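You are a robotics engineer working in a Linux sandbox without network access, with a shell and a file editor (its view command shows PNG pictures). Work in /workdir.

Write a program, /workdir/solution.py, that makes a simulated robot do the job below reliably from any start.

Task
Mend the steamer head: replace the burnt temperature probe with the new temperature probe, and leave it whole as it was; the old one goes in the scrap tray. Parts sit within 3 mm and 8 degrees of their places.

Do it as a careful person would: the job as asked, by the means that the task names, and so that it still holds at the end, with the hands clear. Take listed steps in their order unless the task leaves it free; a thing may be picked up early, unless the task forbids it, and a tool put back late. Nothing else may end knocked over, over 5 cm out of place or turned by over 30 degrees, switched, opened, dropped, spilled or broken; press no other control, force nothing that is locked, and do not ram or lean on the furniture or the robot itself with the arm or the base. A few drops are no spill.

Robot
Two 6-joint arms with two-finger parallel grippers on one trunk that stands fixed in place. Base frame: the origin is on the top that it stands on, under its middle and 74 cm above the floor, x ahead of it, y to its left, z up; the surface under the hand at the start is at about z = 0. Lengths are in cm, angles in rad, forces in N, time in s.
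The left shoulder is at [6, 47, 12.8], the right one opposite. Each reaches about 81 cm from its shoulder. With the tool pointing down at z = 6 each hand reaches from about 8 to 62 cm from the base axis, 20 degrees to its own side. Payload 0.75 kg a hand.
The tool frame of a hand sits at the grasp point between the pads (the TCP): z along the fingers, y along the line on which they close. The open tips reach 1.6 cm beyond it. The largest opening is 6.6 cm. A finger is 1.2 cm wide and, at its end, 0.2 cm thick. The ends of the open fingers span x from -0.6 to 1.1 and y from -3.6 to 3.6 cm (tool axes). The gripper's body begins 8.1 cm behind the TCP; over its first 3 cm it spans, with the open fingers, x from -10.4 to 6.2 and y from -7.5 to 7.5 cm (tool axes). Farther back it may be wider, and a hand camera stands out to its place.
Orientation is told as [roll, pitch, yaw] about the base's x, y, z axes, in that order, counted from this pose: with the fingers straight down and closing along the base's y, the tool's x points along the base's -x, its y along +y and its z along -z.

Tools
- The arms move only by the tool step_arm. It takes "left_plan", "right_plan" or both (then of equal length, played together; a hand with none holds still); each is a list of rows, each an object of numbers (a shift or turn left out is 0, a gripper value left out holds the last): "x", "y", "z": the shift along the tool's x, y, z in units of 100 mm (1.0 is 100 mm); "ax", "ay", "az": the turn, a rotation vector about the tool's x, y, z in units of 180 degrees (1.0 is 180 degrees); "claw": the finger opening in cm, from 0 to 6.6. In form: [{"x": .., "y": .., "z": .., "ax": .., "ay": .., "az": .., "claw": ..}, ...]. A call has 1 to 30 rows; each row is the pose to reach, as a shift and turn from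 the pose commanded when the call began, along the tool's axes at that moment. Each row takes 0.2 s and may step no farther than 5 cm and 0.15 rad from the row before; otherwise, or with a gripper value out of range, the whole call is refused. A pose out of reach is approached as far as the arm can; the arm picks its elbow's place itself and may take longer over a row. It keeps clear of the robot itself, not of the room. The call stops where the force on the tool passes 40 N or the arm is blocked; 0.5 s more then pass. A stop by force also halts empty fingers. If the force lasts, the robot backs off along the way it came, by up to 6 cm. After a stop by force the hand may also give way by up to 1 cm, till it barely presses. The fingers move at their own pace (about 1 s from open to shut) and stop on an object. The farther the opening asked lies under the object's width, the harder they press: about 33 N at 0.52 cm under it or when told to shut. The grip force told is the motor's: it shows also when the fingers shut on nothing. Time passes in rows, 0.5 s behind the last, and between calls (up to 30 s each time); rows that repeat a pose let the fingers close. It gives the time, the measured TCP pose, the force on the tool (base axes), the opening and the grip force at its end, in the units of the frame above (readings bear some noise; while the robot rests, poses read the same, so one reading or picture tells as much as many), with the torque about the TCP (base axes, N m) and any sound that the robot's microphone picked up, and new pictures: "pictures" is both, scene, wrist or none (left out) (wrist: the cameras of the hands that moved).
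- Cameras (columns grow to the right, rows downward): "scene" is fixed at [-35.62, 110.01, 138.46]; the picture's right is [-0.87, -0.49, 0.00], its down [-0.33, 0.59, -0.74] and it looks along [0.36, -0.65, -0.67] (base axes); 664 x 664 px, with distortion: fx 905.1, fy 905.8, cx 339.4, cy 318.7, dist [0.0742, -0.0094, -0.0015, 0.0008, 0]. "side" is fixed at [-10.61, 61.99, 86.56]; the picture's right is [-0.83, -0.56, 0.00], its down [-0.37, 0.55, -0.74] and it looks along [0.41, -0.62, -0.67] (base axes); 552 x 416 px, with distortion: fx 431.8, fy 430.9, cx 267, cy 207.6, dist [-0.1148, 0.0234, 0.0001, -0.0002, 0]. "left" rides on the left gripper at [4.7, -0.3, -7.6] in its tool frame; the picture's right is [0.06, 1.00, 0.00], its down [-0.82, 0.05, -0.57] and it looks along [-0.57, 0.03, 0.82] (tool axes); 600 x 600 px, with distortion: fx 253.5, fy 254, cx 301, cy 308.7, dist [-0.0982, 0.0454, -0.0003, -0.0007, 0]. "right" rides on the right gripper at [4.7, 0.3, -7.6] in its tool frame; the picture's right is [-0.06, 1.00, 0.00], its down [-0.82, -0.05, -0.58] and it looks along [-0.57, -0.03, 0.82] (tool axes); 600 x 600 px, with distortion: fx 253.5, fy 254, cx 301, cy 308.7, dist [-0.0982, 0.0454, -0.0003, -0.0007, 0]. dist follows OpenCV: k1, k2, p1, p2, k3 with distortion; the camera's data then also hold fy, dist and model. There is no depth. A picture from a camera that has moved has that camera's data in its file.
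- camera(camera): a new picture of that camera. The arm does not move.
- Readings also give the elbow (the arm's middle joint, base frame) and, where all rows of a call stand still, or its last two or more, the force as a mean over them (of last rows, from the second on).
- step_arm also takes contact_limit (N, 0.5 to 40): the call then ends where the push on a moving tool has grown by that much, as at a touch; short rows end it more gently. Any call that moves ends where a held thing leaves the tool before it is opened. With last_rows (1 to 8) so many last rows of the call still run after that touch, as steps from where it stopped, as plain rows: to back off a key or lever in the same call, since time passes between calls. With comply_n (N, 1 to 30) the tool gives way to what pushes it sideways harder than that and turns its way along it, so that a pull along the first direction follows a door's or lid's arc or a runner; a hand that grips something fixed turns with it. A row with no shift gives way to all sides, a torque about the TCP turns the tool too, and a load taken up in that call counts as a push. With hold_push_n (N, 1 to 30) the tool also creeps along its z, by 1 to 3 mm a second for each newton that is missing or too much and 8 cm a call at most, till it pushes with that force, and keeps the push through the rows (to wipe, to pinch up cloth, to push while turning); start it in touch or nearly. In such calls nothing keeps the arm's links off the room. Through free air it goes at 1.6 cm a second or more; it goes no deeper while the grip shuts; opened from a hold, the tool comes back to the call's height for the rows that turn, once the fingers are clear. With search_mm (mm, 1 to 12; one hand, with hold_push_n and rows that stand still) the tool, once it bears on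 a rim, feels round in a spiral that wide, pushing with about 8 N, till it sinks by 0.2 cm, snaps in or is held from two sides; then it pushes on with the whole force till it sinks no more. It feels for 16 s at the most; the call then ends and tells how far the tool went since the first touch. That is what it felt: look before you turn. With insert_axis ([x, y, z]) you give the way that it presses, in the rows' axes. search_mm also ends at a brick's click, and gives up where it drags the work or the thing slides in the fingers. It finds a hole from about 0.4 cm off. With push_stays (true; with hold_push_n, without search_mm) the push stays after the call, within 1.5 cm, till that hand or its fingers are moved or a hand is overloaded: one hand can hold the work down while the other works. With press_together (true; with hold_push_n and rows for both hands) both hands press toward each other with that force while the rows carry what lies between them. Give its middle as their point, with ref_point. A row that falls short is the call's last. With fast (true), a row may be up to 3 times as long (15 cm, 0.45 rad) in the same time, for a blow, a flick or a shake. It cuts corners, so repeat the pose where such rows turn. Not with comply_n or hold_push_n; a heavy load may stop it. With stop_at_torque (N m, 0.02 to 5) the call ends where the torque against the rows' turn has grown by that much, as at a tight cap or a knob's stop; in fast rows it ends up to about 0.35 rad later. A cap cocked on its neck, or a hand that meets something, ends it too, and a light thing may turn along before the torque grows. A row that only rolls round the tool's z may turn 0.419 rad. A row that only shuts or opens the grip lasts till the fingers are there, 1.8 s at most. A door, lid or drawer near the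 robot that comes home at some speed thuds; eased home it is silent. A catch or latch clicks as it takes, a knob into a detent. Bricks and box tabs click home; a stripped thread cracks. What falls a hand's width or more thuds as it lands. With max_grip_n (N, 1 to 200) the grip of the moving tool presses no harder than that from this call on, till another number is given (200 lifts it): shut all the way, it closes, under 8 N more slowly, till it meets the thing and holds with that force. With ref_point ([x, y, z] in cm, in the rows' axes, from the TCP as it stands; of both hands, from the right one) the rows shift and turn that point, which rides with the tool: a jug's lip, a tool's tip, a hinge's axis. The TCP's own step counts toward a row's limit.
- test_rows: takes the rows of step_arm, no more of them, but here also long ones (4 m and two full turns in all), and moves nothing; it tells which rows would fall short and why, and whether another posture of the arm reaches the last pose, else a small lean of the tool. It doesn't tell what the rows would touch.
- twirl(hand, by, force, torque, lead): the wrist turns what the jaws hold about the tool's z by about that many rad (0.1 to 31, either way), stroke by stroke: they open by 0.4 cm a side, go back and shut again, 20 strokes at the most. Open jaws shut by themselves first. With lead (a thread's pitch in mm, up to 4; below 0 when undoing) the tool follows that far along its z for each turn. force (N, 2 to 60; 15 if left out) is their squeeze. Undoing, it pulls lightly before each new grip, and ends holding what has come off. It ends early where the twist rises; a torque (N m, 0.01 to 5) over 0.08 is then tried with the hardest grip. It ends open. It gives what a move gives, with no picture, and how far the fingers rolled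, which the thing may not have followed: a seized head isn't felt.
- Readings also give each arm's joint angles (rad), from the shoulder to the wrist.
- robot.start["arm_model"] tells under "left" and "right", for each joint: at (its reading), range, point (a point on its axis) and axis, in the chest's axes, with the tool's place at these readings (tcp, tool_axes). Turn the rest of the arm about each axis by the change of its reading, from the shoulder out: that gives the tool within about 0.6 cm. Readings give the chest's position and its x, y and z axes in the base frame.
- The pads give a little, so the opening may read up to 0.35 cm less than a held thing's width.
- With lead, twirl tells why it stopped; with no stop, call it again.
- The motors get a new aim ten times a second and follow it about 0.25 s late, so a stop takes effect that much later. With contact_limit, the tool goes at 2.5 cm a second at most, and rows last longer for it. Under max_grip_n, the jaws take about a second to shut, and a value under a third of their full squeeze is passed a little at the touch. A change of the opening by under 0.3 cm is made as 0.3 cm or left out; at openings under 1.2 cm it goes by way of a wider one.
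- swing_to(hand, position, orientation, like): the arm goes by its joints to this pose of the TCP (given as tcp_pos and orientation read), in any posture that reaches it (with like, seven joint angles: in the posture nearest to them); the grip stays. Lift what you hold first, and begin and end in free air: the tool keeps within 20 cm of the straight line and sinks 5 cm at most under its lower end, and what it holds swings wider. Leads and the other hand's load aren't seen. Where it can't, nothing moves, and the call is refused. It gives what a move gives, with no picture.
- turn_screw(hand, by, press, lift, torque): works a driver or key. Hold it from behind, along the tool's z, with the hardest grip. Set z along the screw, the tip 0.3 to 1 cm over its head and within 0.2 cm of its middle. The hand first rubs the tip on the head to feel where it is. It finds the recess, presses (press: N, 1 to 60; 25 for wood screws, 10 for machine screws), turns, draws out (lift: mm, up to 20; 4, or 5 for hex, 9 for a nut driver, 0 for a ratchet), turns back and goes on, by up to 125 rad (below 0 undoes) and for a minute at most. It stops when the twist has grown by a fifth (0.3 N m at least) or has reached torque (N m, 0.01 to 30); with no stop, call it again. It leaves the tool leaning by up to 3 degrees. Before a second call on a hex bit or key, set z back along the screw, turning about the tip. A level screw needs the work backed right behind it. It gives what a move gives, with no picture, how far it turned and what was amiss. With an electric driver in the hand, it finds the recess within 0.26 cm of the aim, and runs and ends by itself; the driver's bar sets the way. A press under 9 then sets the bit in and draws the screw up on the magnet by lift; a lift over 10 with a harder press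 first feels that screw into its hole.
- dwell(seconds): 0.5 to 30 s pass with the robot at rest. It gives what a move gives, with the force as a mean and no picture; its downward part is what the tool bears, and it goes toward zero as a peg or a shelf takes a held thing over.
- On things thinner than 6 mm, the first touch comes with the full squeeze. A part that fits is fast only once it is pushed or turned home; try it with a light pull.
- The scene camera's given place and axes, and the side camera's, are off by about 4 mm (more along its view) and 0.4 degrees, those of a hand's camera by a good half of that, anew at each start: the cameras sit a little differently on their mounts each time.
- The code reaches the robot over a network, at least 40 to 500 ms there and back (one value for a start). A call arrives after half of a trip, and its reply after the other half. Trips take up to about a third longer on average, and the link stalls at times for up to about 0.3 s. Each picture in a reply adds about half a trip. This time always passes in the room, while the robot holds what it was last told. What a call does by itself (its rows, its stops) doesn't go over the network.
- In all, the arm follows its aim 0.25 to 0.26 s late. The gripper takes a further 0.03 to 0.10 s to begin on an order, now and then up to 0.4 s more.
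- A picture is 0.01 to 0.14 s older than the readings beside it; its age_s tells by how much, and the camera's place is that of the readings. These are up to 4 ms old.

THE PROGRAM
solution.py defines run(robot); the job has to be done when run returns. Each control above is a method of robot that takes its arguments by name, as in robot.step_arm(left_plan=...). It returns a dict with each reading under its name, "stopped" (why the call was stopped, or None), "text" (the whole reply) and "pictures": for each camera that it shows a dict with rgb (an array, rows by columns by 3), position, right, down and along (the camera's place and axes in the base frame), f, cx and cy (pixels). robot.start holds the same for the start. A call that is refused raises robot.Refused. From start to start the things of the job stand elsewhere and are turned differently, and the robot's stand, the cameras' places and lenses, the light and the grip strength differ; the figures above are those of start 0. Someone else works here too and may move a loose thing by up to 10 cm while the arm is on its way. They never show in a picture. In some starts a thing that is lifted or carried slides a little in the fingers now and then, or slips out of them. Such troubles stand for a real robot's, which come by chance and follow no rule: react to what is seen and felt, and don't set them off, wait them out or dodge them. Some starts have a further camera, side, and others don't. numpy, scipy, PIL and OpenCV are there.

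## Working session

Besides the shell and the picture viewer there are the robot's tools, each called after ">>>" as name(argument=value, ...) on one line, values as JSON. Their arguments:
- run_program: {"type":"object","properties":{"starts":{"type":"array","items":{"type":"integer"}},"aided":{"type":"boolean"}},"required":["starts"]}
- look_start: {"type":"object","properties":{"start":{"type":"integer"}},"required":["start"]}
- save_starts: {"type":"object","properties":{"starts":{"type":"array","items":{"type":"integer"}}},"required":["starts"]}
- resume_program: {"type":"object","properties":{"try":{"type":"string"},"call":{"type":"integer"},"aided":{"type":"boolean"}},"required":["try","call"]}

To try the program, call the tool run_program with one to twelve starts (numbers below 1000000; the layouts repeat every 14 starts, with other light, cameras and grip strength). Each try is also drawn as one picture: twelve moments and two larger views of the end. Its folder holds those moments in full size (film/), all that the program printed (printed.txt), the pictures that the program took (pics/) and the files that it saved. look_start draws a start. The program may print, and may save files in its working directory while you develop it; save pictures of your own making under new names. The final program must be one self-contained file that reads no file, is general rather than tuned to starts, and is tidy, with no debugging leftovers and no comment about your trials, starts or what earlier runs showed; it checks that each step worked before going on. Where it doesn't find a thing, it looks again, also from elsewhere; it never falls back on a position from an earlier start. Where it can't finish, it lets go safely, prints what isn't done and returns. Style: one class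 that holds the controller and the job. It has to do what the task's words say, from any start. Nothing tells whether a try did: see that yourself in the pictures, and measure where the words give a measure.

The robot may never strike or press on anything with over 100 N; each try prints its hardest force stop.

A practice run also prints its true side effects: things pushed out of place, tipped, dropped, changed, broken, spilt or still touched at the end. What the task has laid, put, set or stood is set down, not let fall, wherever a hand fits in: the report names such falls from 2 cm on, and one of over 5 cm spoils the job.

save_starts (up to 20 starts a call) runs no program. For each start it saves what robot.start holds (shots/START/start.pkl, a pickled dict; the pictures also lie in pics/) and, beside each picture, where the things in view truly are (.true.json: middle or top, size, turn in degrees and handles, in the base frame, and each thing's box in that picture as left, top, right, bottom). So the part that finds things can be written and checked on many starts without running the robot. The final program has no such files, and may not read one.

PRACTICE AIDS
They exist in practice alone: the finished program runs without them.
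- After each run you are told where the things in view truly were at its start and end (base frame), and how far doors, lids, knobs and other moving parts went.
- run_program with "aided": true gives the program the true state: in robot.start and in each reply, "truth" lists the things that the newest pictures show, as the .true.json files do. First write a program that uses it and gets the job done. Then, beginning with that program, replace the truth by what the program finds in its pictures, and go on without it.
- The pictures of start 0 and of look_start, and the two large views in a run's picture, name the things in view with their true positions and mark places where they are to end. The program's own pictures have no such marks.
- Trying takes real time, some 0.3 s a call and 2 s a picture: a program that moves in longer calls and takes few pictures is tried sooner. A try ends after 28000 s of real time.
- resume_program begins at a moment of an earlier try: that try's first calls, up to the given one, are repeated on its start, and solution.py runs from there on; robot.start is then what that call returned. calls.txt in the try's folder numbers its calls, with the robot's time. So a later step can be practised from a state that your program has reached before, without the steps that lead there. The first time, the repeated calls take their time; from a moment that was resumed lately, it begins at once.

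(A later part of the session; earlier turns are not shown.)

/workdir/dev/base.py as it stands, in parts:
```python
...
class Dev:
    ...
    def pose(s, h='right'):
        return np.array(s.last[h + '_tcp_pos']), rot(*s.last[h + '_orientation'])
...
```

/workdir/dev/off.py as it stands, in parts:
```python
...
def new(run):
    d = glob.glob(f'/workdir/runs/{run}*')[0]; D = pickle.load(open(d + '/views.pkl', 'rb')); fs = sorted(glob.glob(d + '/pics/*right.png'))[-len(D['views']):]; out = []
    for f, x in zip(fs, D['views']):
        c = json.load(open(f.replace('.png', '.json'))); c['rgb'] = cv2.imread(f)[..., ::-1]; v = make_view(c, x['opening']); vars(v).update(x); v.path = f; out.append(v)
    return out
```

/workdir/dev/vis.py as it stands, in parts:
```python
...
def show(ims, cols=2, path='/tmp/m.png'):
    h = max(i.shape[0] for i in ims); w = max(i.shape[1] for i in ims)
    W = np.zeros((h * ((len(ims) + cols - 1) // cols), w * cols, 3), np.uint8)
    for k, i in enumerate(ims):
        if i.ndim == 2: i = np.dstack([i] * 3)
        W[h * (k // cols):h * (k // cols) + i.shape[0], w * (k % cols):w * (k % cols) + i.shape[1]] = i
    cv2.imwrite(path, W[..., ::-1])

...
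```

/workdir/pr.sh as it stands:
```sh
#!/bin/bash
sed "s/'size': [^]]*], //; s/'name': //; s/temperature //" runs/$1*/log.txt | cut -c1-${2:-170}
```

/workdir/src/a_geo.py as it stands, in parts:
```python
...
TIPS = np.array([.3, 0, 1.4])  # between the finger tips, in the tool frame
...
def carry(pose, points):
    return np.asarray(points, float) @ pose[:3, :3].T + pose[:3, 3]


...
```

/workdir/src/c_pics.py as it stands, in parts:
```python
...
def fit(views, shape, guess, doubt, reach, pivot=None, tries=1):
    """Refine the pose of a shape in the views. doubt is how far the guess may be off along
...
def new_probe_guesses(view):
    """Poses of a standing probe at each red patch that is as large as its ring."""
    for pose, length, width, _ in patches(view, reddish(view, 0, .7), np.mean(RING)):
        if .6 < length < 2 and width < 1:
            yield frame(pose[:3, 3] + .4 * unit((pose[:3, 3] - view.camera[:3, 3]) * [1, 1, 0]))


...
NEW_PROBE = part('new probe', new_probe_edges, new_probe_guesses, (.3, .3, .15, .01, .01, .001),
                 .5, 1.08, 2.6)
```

View /tmp/m.png

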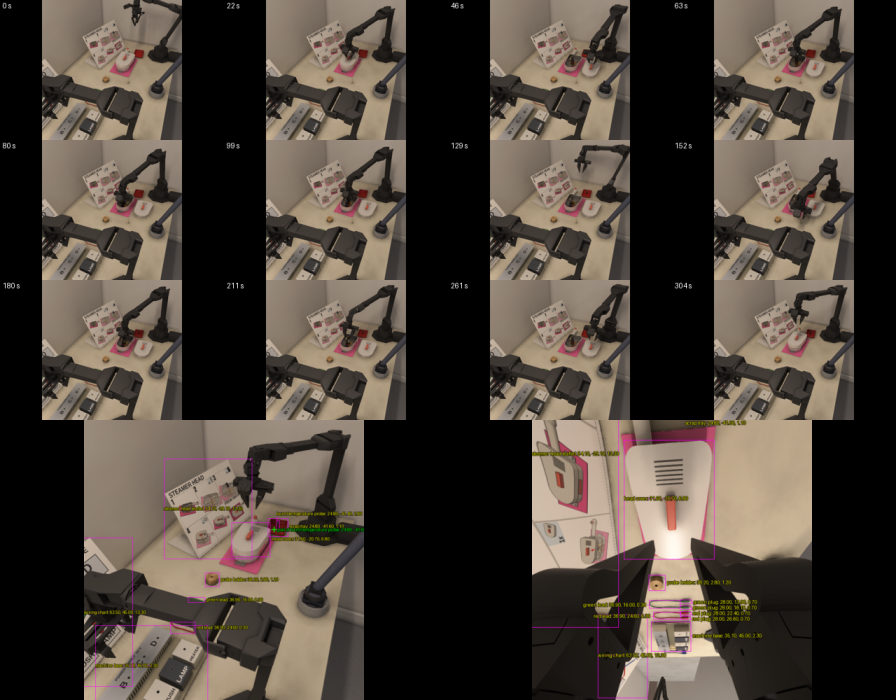

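>>> run_program(starts=[0,1,3,4], aided=true)

```text
start 0: the program crashed; ended at 213 s after 132 calls; force stops 0; side effects: none; picture: runs/011_start0/film.png
truly, at the start (base frame, cm): new temperature probe middle [46.0, -1.9, 2.4], turned 42.0 degrees; head cover middle [31.6, -20.7, 6.7], turned -90.0 degrees; head scrap top [21.7, -42.0, 0.4], turned -96.0 degrees; machine base middle [35.1, 45.0, 2.3], turned -90.0 degrees; steamer head leaflet middle [54.9, -32.0, 13.3], turned -96.0 degrees; scrap tray middle [21.7, -42.0, 1.1], turned -96.0 degrees; wiring chart middle [63.5, 45.0, 13.3], turned -90.0 degrees; red lead middle [36.9, 24.5, 0.3]; red plug middle [28.0, 26.6, 0.7], turned 90.0 degrees; red plug middle [28.0, 22.4, 0.7], turned 90.0 degrees; green plug middle [28.0, 18.1, 0.7], turned 90.0 degrees; green lead middle [36.9, 16.0, 0.3]; green plug middle [28.0, 13.9, 0.7], turned 90.0 degrees
truly, at the end (base frame, cm): new temperature probe middle [44.4, 1.6, 0.6], turned 20.0 degrees; contact cap middle [32.0, -17.5, 3.8], turned -92.0 degrees; head cover middle [15.1, -19.5, 2.2], turned -90.0 degrees; burnt temperature probe middle [21.6, -41.9, 2.8], turned -81.0 degrees; head scrap top [21.9, -41.9, 0.4], turned -96.0 degrees; probe holder middle [38.4, 1.8, 1.2], turned -105.0 degrees; brown probe wire middle [34.0, -15.0, 4.1]; red probe wire middle [29.8, -15.1, 4.5]; green lead middle [36.9, 16.0, 0.3]; machine base middle [35.1, 45.0, 2.3], turned -90.0 degrees; green plug middle [28.0, 13.9, 0.7], turned 90.0 degrees; green plug middle [28.0, 18.1, 0.7], turned 90.0 degrees; wiring chart middle [63.5, 45.0, 13.3], turned -90.0 degrees; red lead middle [36.9, 24.5, 0.3]; steamer head leaflet middle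 [56.8, -31.2, 13.3], turned -100.0 degrees; red plug middle [28.0, 22.4, 0.7], turned 90.0 degrees
Traceback (most recent call last):
  File "solution.py", line 871, in run
    try: s.run()
         ~~~~~^^
  File "solution.py", line 809, in run
    step()
    ~~~~^^
  File "solution.py", line 772, in fit_new_probe
    self.take(NEW_PROBE, frame(pose[:3, 3]), doubt=NEW_PROBE.doubt)
    ~~~~~~~~~^^^^^^^^^^^^^^^^^^^^^^^^^^^^^^^^^^^^^^^^^^^^^^^^^^^^^^
  File "solution.py", line 868, in take
    r = super().take(part, *a, **k); plog('%3d taken' % (Dev.ncall - 1), s.opening); return r
  File "solution.py", line 696, in take
    raise Stuck(f'the {part.name} was not gripped')
<run_path>.Stuck: the new probe was not gripped

start 1: the program ran to its end; ended at 298 s after 227 calls; force stops 0; side effects: none; picture: runs/011_start1/film.png
truly, at the start (base frame, cm): new temperature probe middle [34.8, -3.2, 2.4], turned -6.0 degrees; head cover middle [31.6, -20.7, 6.7], turned -90.0 degrees; head scrap top [28.1, -43.3, 0.4], turned -86.0 degrees; machine base middle [35.1, 45.0, 2.3], turned -90.0 degrees; wiring chart middle [63.5, 45.0, 13.3], turned -90.0 degrees; red lead middle [36.9, 24.6, 0.3]; red plug middle [28.0, 26.6, 0.7], turned 90.0 degrees; red plug middle [28.0, 22.4, 0.7], turned 90.0 degrees; scrap tray middle [28.1, -43.3, 1.1], turned -86.0 degrees; green plug middle [28.0, 18.1, 0.7], turned 90.0 degrees; green lead middle [36.9, 16.0, 0.3]; green plug middle [28.0, 13.9, 0.7], turned 90.0 degrees; steamer head leaflet middle [59.1, -17.9, 13.3], turned -101.0 degrees
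truly, at the end (base frame, cm): new temperature probe middle [31.6, -20.9, 3.8], turned -53.0 degrees; head cover middle [31.6, -20.7, 6.7], turned -90.0 degrees; burnt temperature probe middle [28.3, -43.1, 2.8], turned -90.0 degrees; head scrap top [28.3, -43.3, 0.4], turned -86.0 degrees; machine base middle [35.1, 45.0, 2.3], turned -90.0 degrees; wiring chart middle [63.5, 45.0, 13.3], turned -90.0 degrees; red lead middle [36.9, 24.6, 0.3]; steamer head leaflet middle [59.1, -17.9, 13.3], turned -101.0 degrees; red plug middle [28.0, 26.6, 0.7], turned 90.0 degrees; scrap tray middle [28.3, -43.3, 1.1], turned -86.0 degrees; probe holder middle [33.7, 4.0, 1.2], turned -89.0 degrees; red plug middle [28.0, 22.4, 0.7], turned 90.0 degrees; green plug middle [28.0, 18.1, 0.7], turned 90.0 degrees; green lead middle [36.9, 16.0, 0.3]; green plug middle [28.0, 13.9, 0.7], turned 90.0 degrees

start 3: the program crashed; ended at 156 s after 103 calls; force stops 0; side effects: none; picture: runs/011_start3/film.png
truly, at the start (base frame, cm): new temperature probe middle [25.8, 10.0, 2.4], turned -74.0 degrees; head cover middle [31.6, -20.7, 6.7], turned -90.0 degrees; head scrap top [23.5, -42.1, 0.4], turned -102.0 degrees; machine base middle [35.1, 45.0, 2.3], turned -90.0 degrees; scrap tray middle [23.5, -42.1, 1.1], turned -102.0 degrees; wiring chart middle [63.5, 45.0, 13.3], turned -90.0 degrees; steamer head leaflet middle [58.0, -32.4, 13.3], turned -88.0 degrees; red lead middle [36.9, 24.5, 0.3]; red plug middle [28.0, 26.6, 0.7], turned 90.0 degrees; red plug middle [28.0, 22.4, 0.7], turned 90.0 degrees; green plug middle [28.0, 18.1, 0.7], turned 90.0 degrees; green lead middle [36.9, 16.0, 0.3]; green plug middle [28.0, 13.9, 0.7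], turned 90.0 degrees
truly, at the end (base frame, cm): new temperature probe middle [19.1, 9.0, 0.6], turned 38.0 degrees; head cover middle [15.1, -21.3, 2.2], turned -90.0 degrees; head scrap top [23.7, -42.1, 0.4], turned -102.0 degrees; green plug middle [28.1, 14.1, 0.7], turned 87.0 degrees; green plug middle [28.0, 18.1, 0.7], turned 90.0 degrees; red plug middle [28.0, 22.4, 0.7], turned 90.0 degrees; green lead middle [37.0, 16.0, 0.3]; probe holder middle [36.0, -0.5, 1.2], turned -124.0 degrees; red plug middle [28.0, 26.6, 0.7], turned 90.0 degrees; red lead middle [36.9, 24.5, 0.3]; machine base middle [35.1, 45.0, 2.3], turned -90.0 degrees; wiring chart middle [63.5, 45.0, 13.3], turned -90.0 degrees
Traceback (most recent call last):
  File "solution.py", line 871, in run
    try: s.run()
         ~~~~~^^
  File "solution.py", line 809, in run
    step()
    ~~~~^^
  File "solution.py", line 772, in fit_new_probe
    self.take(NEW_PROBE, frame(pose[:3, 3]), doubt=NEW_PROBE.doubt)
    ~~~~~~~~~^^^^^^^^^^^^^^^^^^^^^^^^^^^^^^^^^^^^^^^^^^^^^^^^^^^^^^
  File "solution.py", line 868, in take
    r = super().take(part, *a, **k); plog('%3d taken' % (Dev.ncall - 1), s.opening); return r
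  File "solution.py", line 696, in take
    raise Stuck(f'the {part.name} was not gripped')
<run_path>.Stuck: the new probe was not gripped

start 4: the program crashed; ended at 173 s after 109 calls; force stops 0; side effects: none; picture: runs/011_start4/film.png
truly, at the start (base frame, cm): new temperature probe middle [41.2, 6.6, 2.4], turned -79.0 degrees; head cover middle [31.6, -20.7, 6.7], turned -90.0 degrees; head scrap top [26.5, -44.4, 0.4], turned -53.0 degrees; machine base middle [35.1, 45.0, 2.3], turned -90.0 degrees; scrap tray middle [26.5, -44.4, 1.1], turned -53.0 degrees; wiring chart middle [63.5, 45.0, 13.3], turned -90.0 degrees; red lead middle [36.9, 24.5, 0.3]; red plug middle [28.0, 26.6, 0.7], turned 90.0 degrees; red plug middle [28.0, 22.4, 0.7], turned 90.0 degrees; steamer head leaflet middle [56.7, -18.2, 13.3], turned -91.0 degrees; green plug middle [28.0, 18.1, 0.7], turned 90.0 degrees; green lead middle [36.9, 16.0, 0.3]; green plug middle [28.0, 13.9, 0.7], turned 90.0 degrees
truly, at the end (base frame, cm): new temperature probe middle [41.2, 6.6, 2.4], turned -79.0 degrees; contact cap middle [31.6, -17.5, 3.7], turned -89.0 degrees; head cover middle [15.2, -20.8, 2.2], turned -90.0 degrees; head scrap top [26.7, -44.4, 0.4], turned -53.0 degrees; probe holder middle [31.1, 0.3, 1.2], turned -108.0 degrees; green lead middle [36.9, 16.0, 0.3]; green plug middle [28.0, 13.9, 0.7], turned 90.0 degrees; brown probe wire middle [33.7, -15.0, 4.2]; green plug middle [28.0, 18.1, 0.7], turned 90.0 degrees; red probe wire middle [29.4, -15.0, 4.1]; red lead middle [36.9, 24.5, 0.3]; red plug middle [28.0, 22.4, 0.7], turned 90.0 degrees; machine base middle [35.1, 45.0, 2.3], turned -90.0 degrees; red plug middle [28.0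, 26.6, 0.7], turned 90.0 degrees; steamer head leaflet middle [56.7, -18.2, 13.3], turned -91.0 degrees; wiring chart middle [63.5, 45.0, 13.3], turned -90.0 degrees
Traceback (most recent call last):
  File "solution.py", line 871, in run
    try: s.run()
         ~~~~~^^
  File "solution.py", line 809, in run
    step()
    ~~~~^^
  File "solution.py", line 772, in fit_new_probe
    self.take(NEW_PROBE, frame(pose[:3, 3]), doubt=NEW_PROBE.doubt)
    ~~~~~~~~~^^^^^^^^^^^^^^^^^^^^^^^^^^^^^^^^^^^^^^^^^^^^^^^^^^^^^^
  File "solution.py", line 868, in take
    r = super().take(part, *a, **k); plog('%3d taken' % (Dev.ncall - 1), s.opening); return r
  File "solution.py", line 696, in take
    raise Stuck(f'the {part.name} was not gripped')
<run_path>.Stuck: the new probe was not gripped
```

```bash
cd /workdir && for s in 0 1 3 4; do echo "## $s"; ./pr.sh 011_start$s 260 | grep -E '!!|pressed [TF]|lowered|taken' ; done
```

```text
## 0
 19 taken 1.51
   !! call 22 heard pop stopped None
   !! call 28 heard None stopped stopped in row 6 (right hand): the held thing left the tool; the commanded pose is now the measured one
 30 lowered to 1.26
 44 taken 2.02
   !! call 45 heard pop stopped None
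 56 lowered to -0.13
 74 taken 1.04
 84 lowered to 0.14
## 1
 15 taken 1.52
   !! call 18 heard pop stopped None
 28 lowered to -0.04
 42 taken 2.0
   !! call 43 heard pop stopped None
 54 lowered to -0.12
 73 taken 1.05
 83 lowered to 0.21
102 taken 1.05
124 lowered to -0.10
127 pressed False [ 0.01  0.07 -0.08] [[1, 1, 3], [1, 1, 7], [0, 1, 0]]
149 taken 2.0
173 lowered to 0.09
   !! call 178 heard snap stopped None
179 pressed True [ 0.04 -0.03 -0.03] [[0, 0, 7], [1, 0, 8], [0, 2, 13], [2, 1, 15], [3, 2, 19], [-1, 0, 0]]
202 taken 1.52
214 lowered to 0.02
   !! call 220 heard snap stopped None
221 pressed True [-0.03 -0.05 -0.07] [[-1, -2, 6], [-2, -2, 8], [0, -1, 11], [-2, -3, 12], [-1, -1, 15], [0, 0, 22], [-1, -2, -4]]
## 3
 15 taken 1.51
   !! call 18 heard pop stopped None
 30 lowered to -0.01
 42 taken 2.0
   !! call 43 heard pop stopped None
 53 lowered to 0.05
 69 taken 1.05
 78 lowered to 0.30
## 4
 19 taken 1.52
   !! call 22 heard pop stopped None
 33 lowered to 0.06
 47 taken 2.01
   !! call 48 heard pop stopped None
 59 lowered to -0.04
 74 taken 1.06
 84 lowered to 0.26
```

```bash
cd /workdir/dev && cat > t6.py <<'E'
from off import *
ims=[]
for s in (0,3,4):
    V=new(f'011_start{s}')
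    for v in V:
        t=[t for t in v.truth if 'new' in t['name']]
        if v.n>84: print(s,v.n,carry(v.tcp,TIPS),[(x['centre'],x['tilt']) for x in t],[(r.pose[:2,3],round(r.share,2),int(r.hits)) for r in [fit([v],new_probe_edges,g,NEW_PROBE.doubt,10,tries=8) for g in new_probe_guesses(v)] if r.share>.45])
    ims+=[cv2.resize(v.image.astype(np.uint8),(330,330),interpolation=cv2.INTER_AREA) for v in V[-4:]]
show(ims,4)
E
python3 t6.py | sed 's/np.float64//g; s/array//g' | cut -c1-220; ../pr.sh 011_start0 2>/dev/null; cd ..; ./pr.sh 011_start0 | sed -n 5,18p
```

```text
0 88 [ 22.   -42.05   6.89] [([46.0, -1.9, 2.4], 0)] []
0 91 [ 21.94 -36.03  17.93] [([46.0, -1.9, 2.4], 0)] []
0 93 [ 21.98 -47.95  17.7 ] [([46.0, -1.9, 2.4], 0)] []
0 95 [ 35.11 -48.09  17.71] [([46.0, -1.9, 2.4], 0)] [(([ 35.81, -28.78]), (0.48), 43), (([ 35.87, -28.71]), (0.5), 44)]
0 97 [ 35.02 -35.98  18.1 ] [([46.0, -1.9, 2.4], 0)] []
0 99 [ 34.95 -23.96  18.24] [([46.0, -1.9, 2.4], 0)] [(([ 53.85, -12.91]), (0.64), 31)]
0 101 [ 53.92 -13.64  10.73] [([46.0, -1.9, 2.4], 0)] []
0 103 [ 35.12 -11.91  17.62] [([46.0, -1.9, 2.4], 0)] []
0 105 [34.92  0.06 18.33] [([46.0, -1.9, 2.4], 0)] []
0 107 [32.33  6.2  15.44] [([46.0, -1.9, 2.4], 0)] []
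0 109 [21.55  9.75 16.02] [([46.0, -1.9, 2.4], 0)] []
0 111 [22.14  0.06 18.02] [([46.0, -1.9, 2.4], 0)] []
0 113 [ 22.   -12.08  18.27] [([46.0, -1.9, 2.4], 0)] [(([46.58, -4.48]), (0.54), 49)]
0 115 [46.44 -5.4  11.11] [([46.0, -1.9, 2.4], 0)] [(([46.87, -2.5 ]), (0.58), 48)]
0 118 [45.02 -4.44  6.24] [([46.0, -1.9, 2.4], 0)] []
0 125 [45.54 -3.98  4.69] [([46.0, -1.9, 2.4], 0)] []
3 85 [23.78  8.84 10.11] [([25.8, 10.0, 2.4], 0)] [(([25.5 , 10.31]), (0.68), 55)]
3 89 [24.67  7.73  6.09] [([25.8, 10.0, 2.4], 0)] [(([25.29, 10.36]), (0.64), 52)]
3 96 [24.67  8.47  3.66] [([25.8, 10.0, 2.4], 0)] [(([25.34, 10.31]), (0.65), 51)]
4 88 [ 27.25 -44.77   6.64] [([41.2, 6.6, 2.4], 0)] []
4 91 [41.6   4.16 10.64] [([41.2, 6.6, 2.4], 0)] [(([42.11,  6.01]), (0.68), 53)]
4 95 [39.04  1.27  5.43] [([41.2, 6.6, 2.4], 0)] []
4 102 [39.    1.42  3.  ] [([41.2, 6.6, 2.4], 0)] []
 20 hold share 0.92 hits 172 change [-0.01  0.01 -0.  ] [-0.1 -0.   0. ]
   <hold>
        true@21 head cover [31.6, -20.7, 6.7] tilt 0 yaw -90.0 [4.5, 8.9]
        est     [ 31.6  -20.69   6.7 ] tilt 0.1 yaw -90.0
   !! call 22 heard pop stopped None
 26 hold share 0.91 hits 170 change [ 0.   -0.01  0.  ] [0. 0. 0.]
   <hold>
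        true@27 head cover [15.2, -19.4, 9.6] tilt 1 yaw -90.0 [7.3, 12.0]
        est     [ 15.02 -20.65   9.63] tilt 0.4 yaw -90.4
   !! call 28 heard None stopped stopped in row 6 (right hand): the held thing left the tool; the commanded pose is now the measured one
 30 lowered to 1.26
   <released>
        true@34 head cover [15.1, -19.5, 2.2] tilt 0 yaw -90.0 [0.0, 4.4]
==== take contact cap
```

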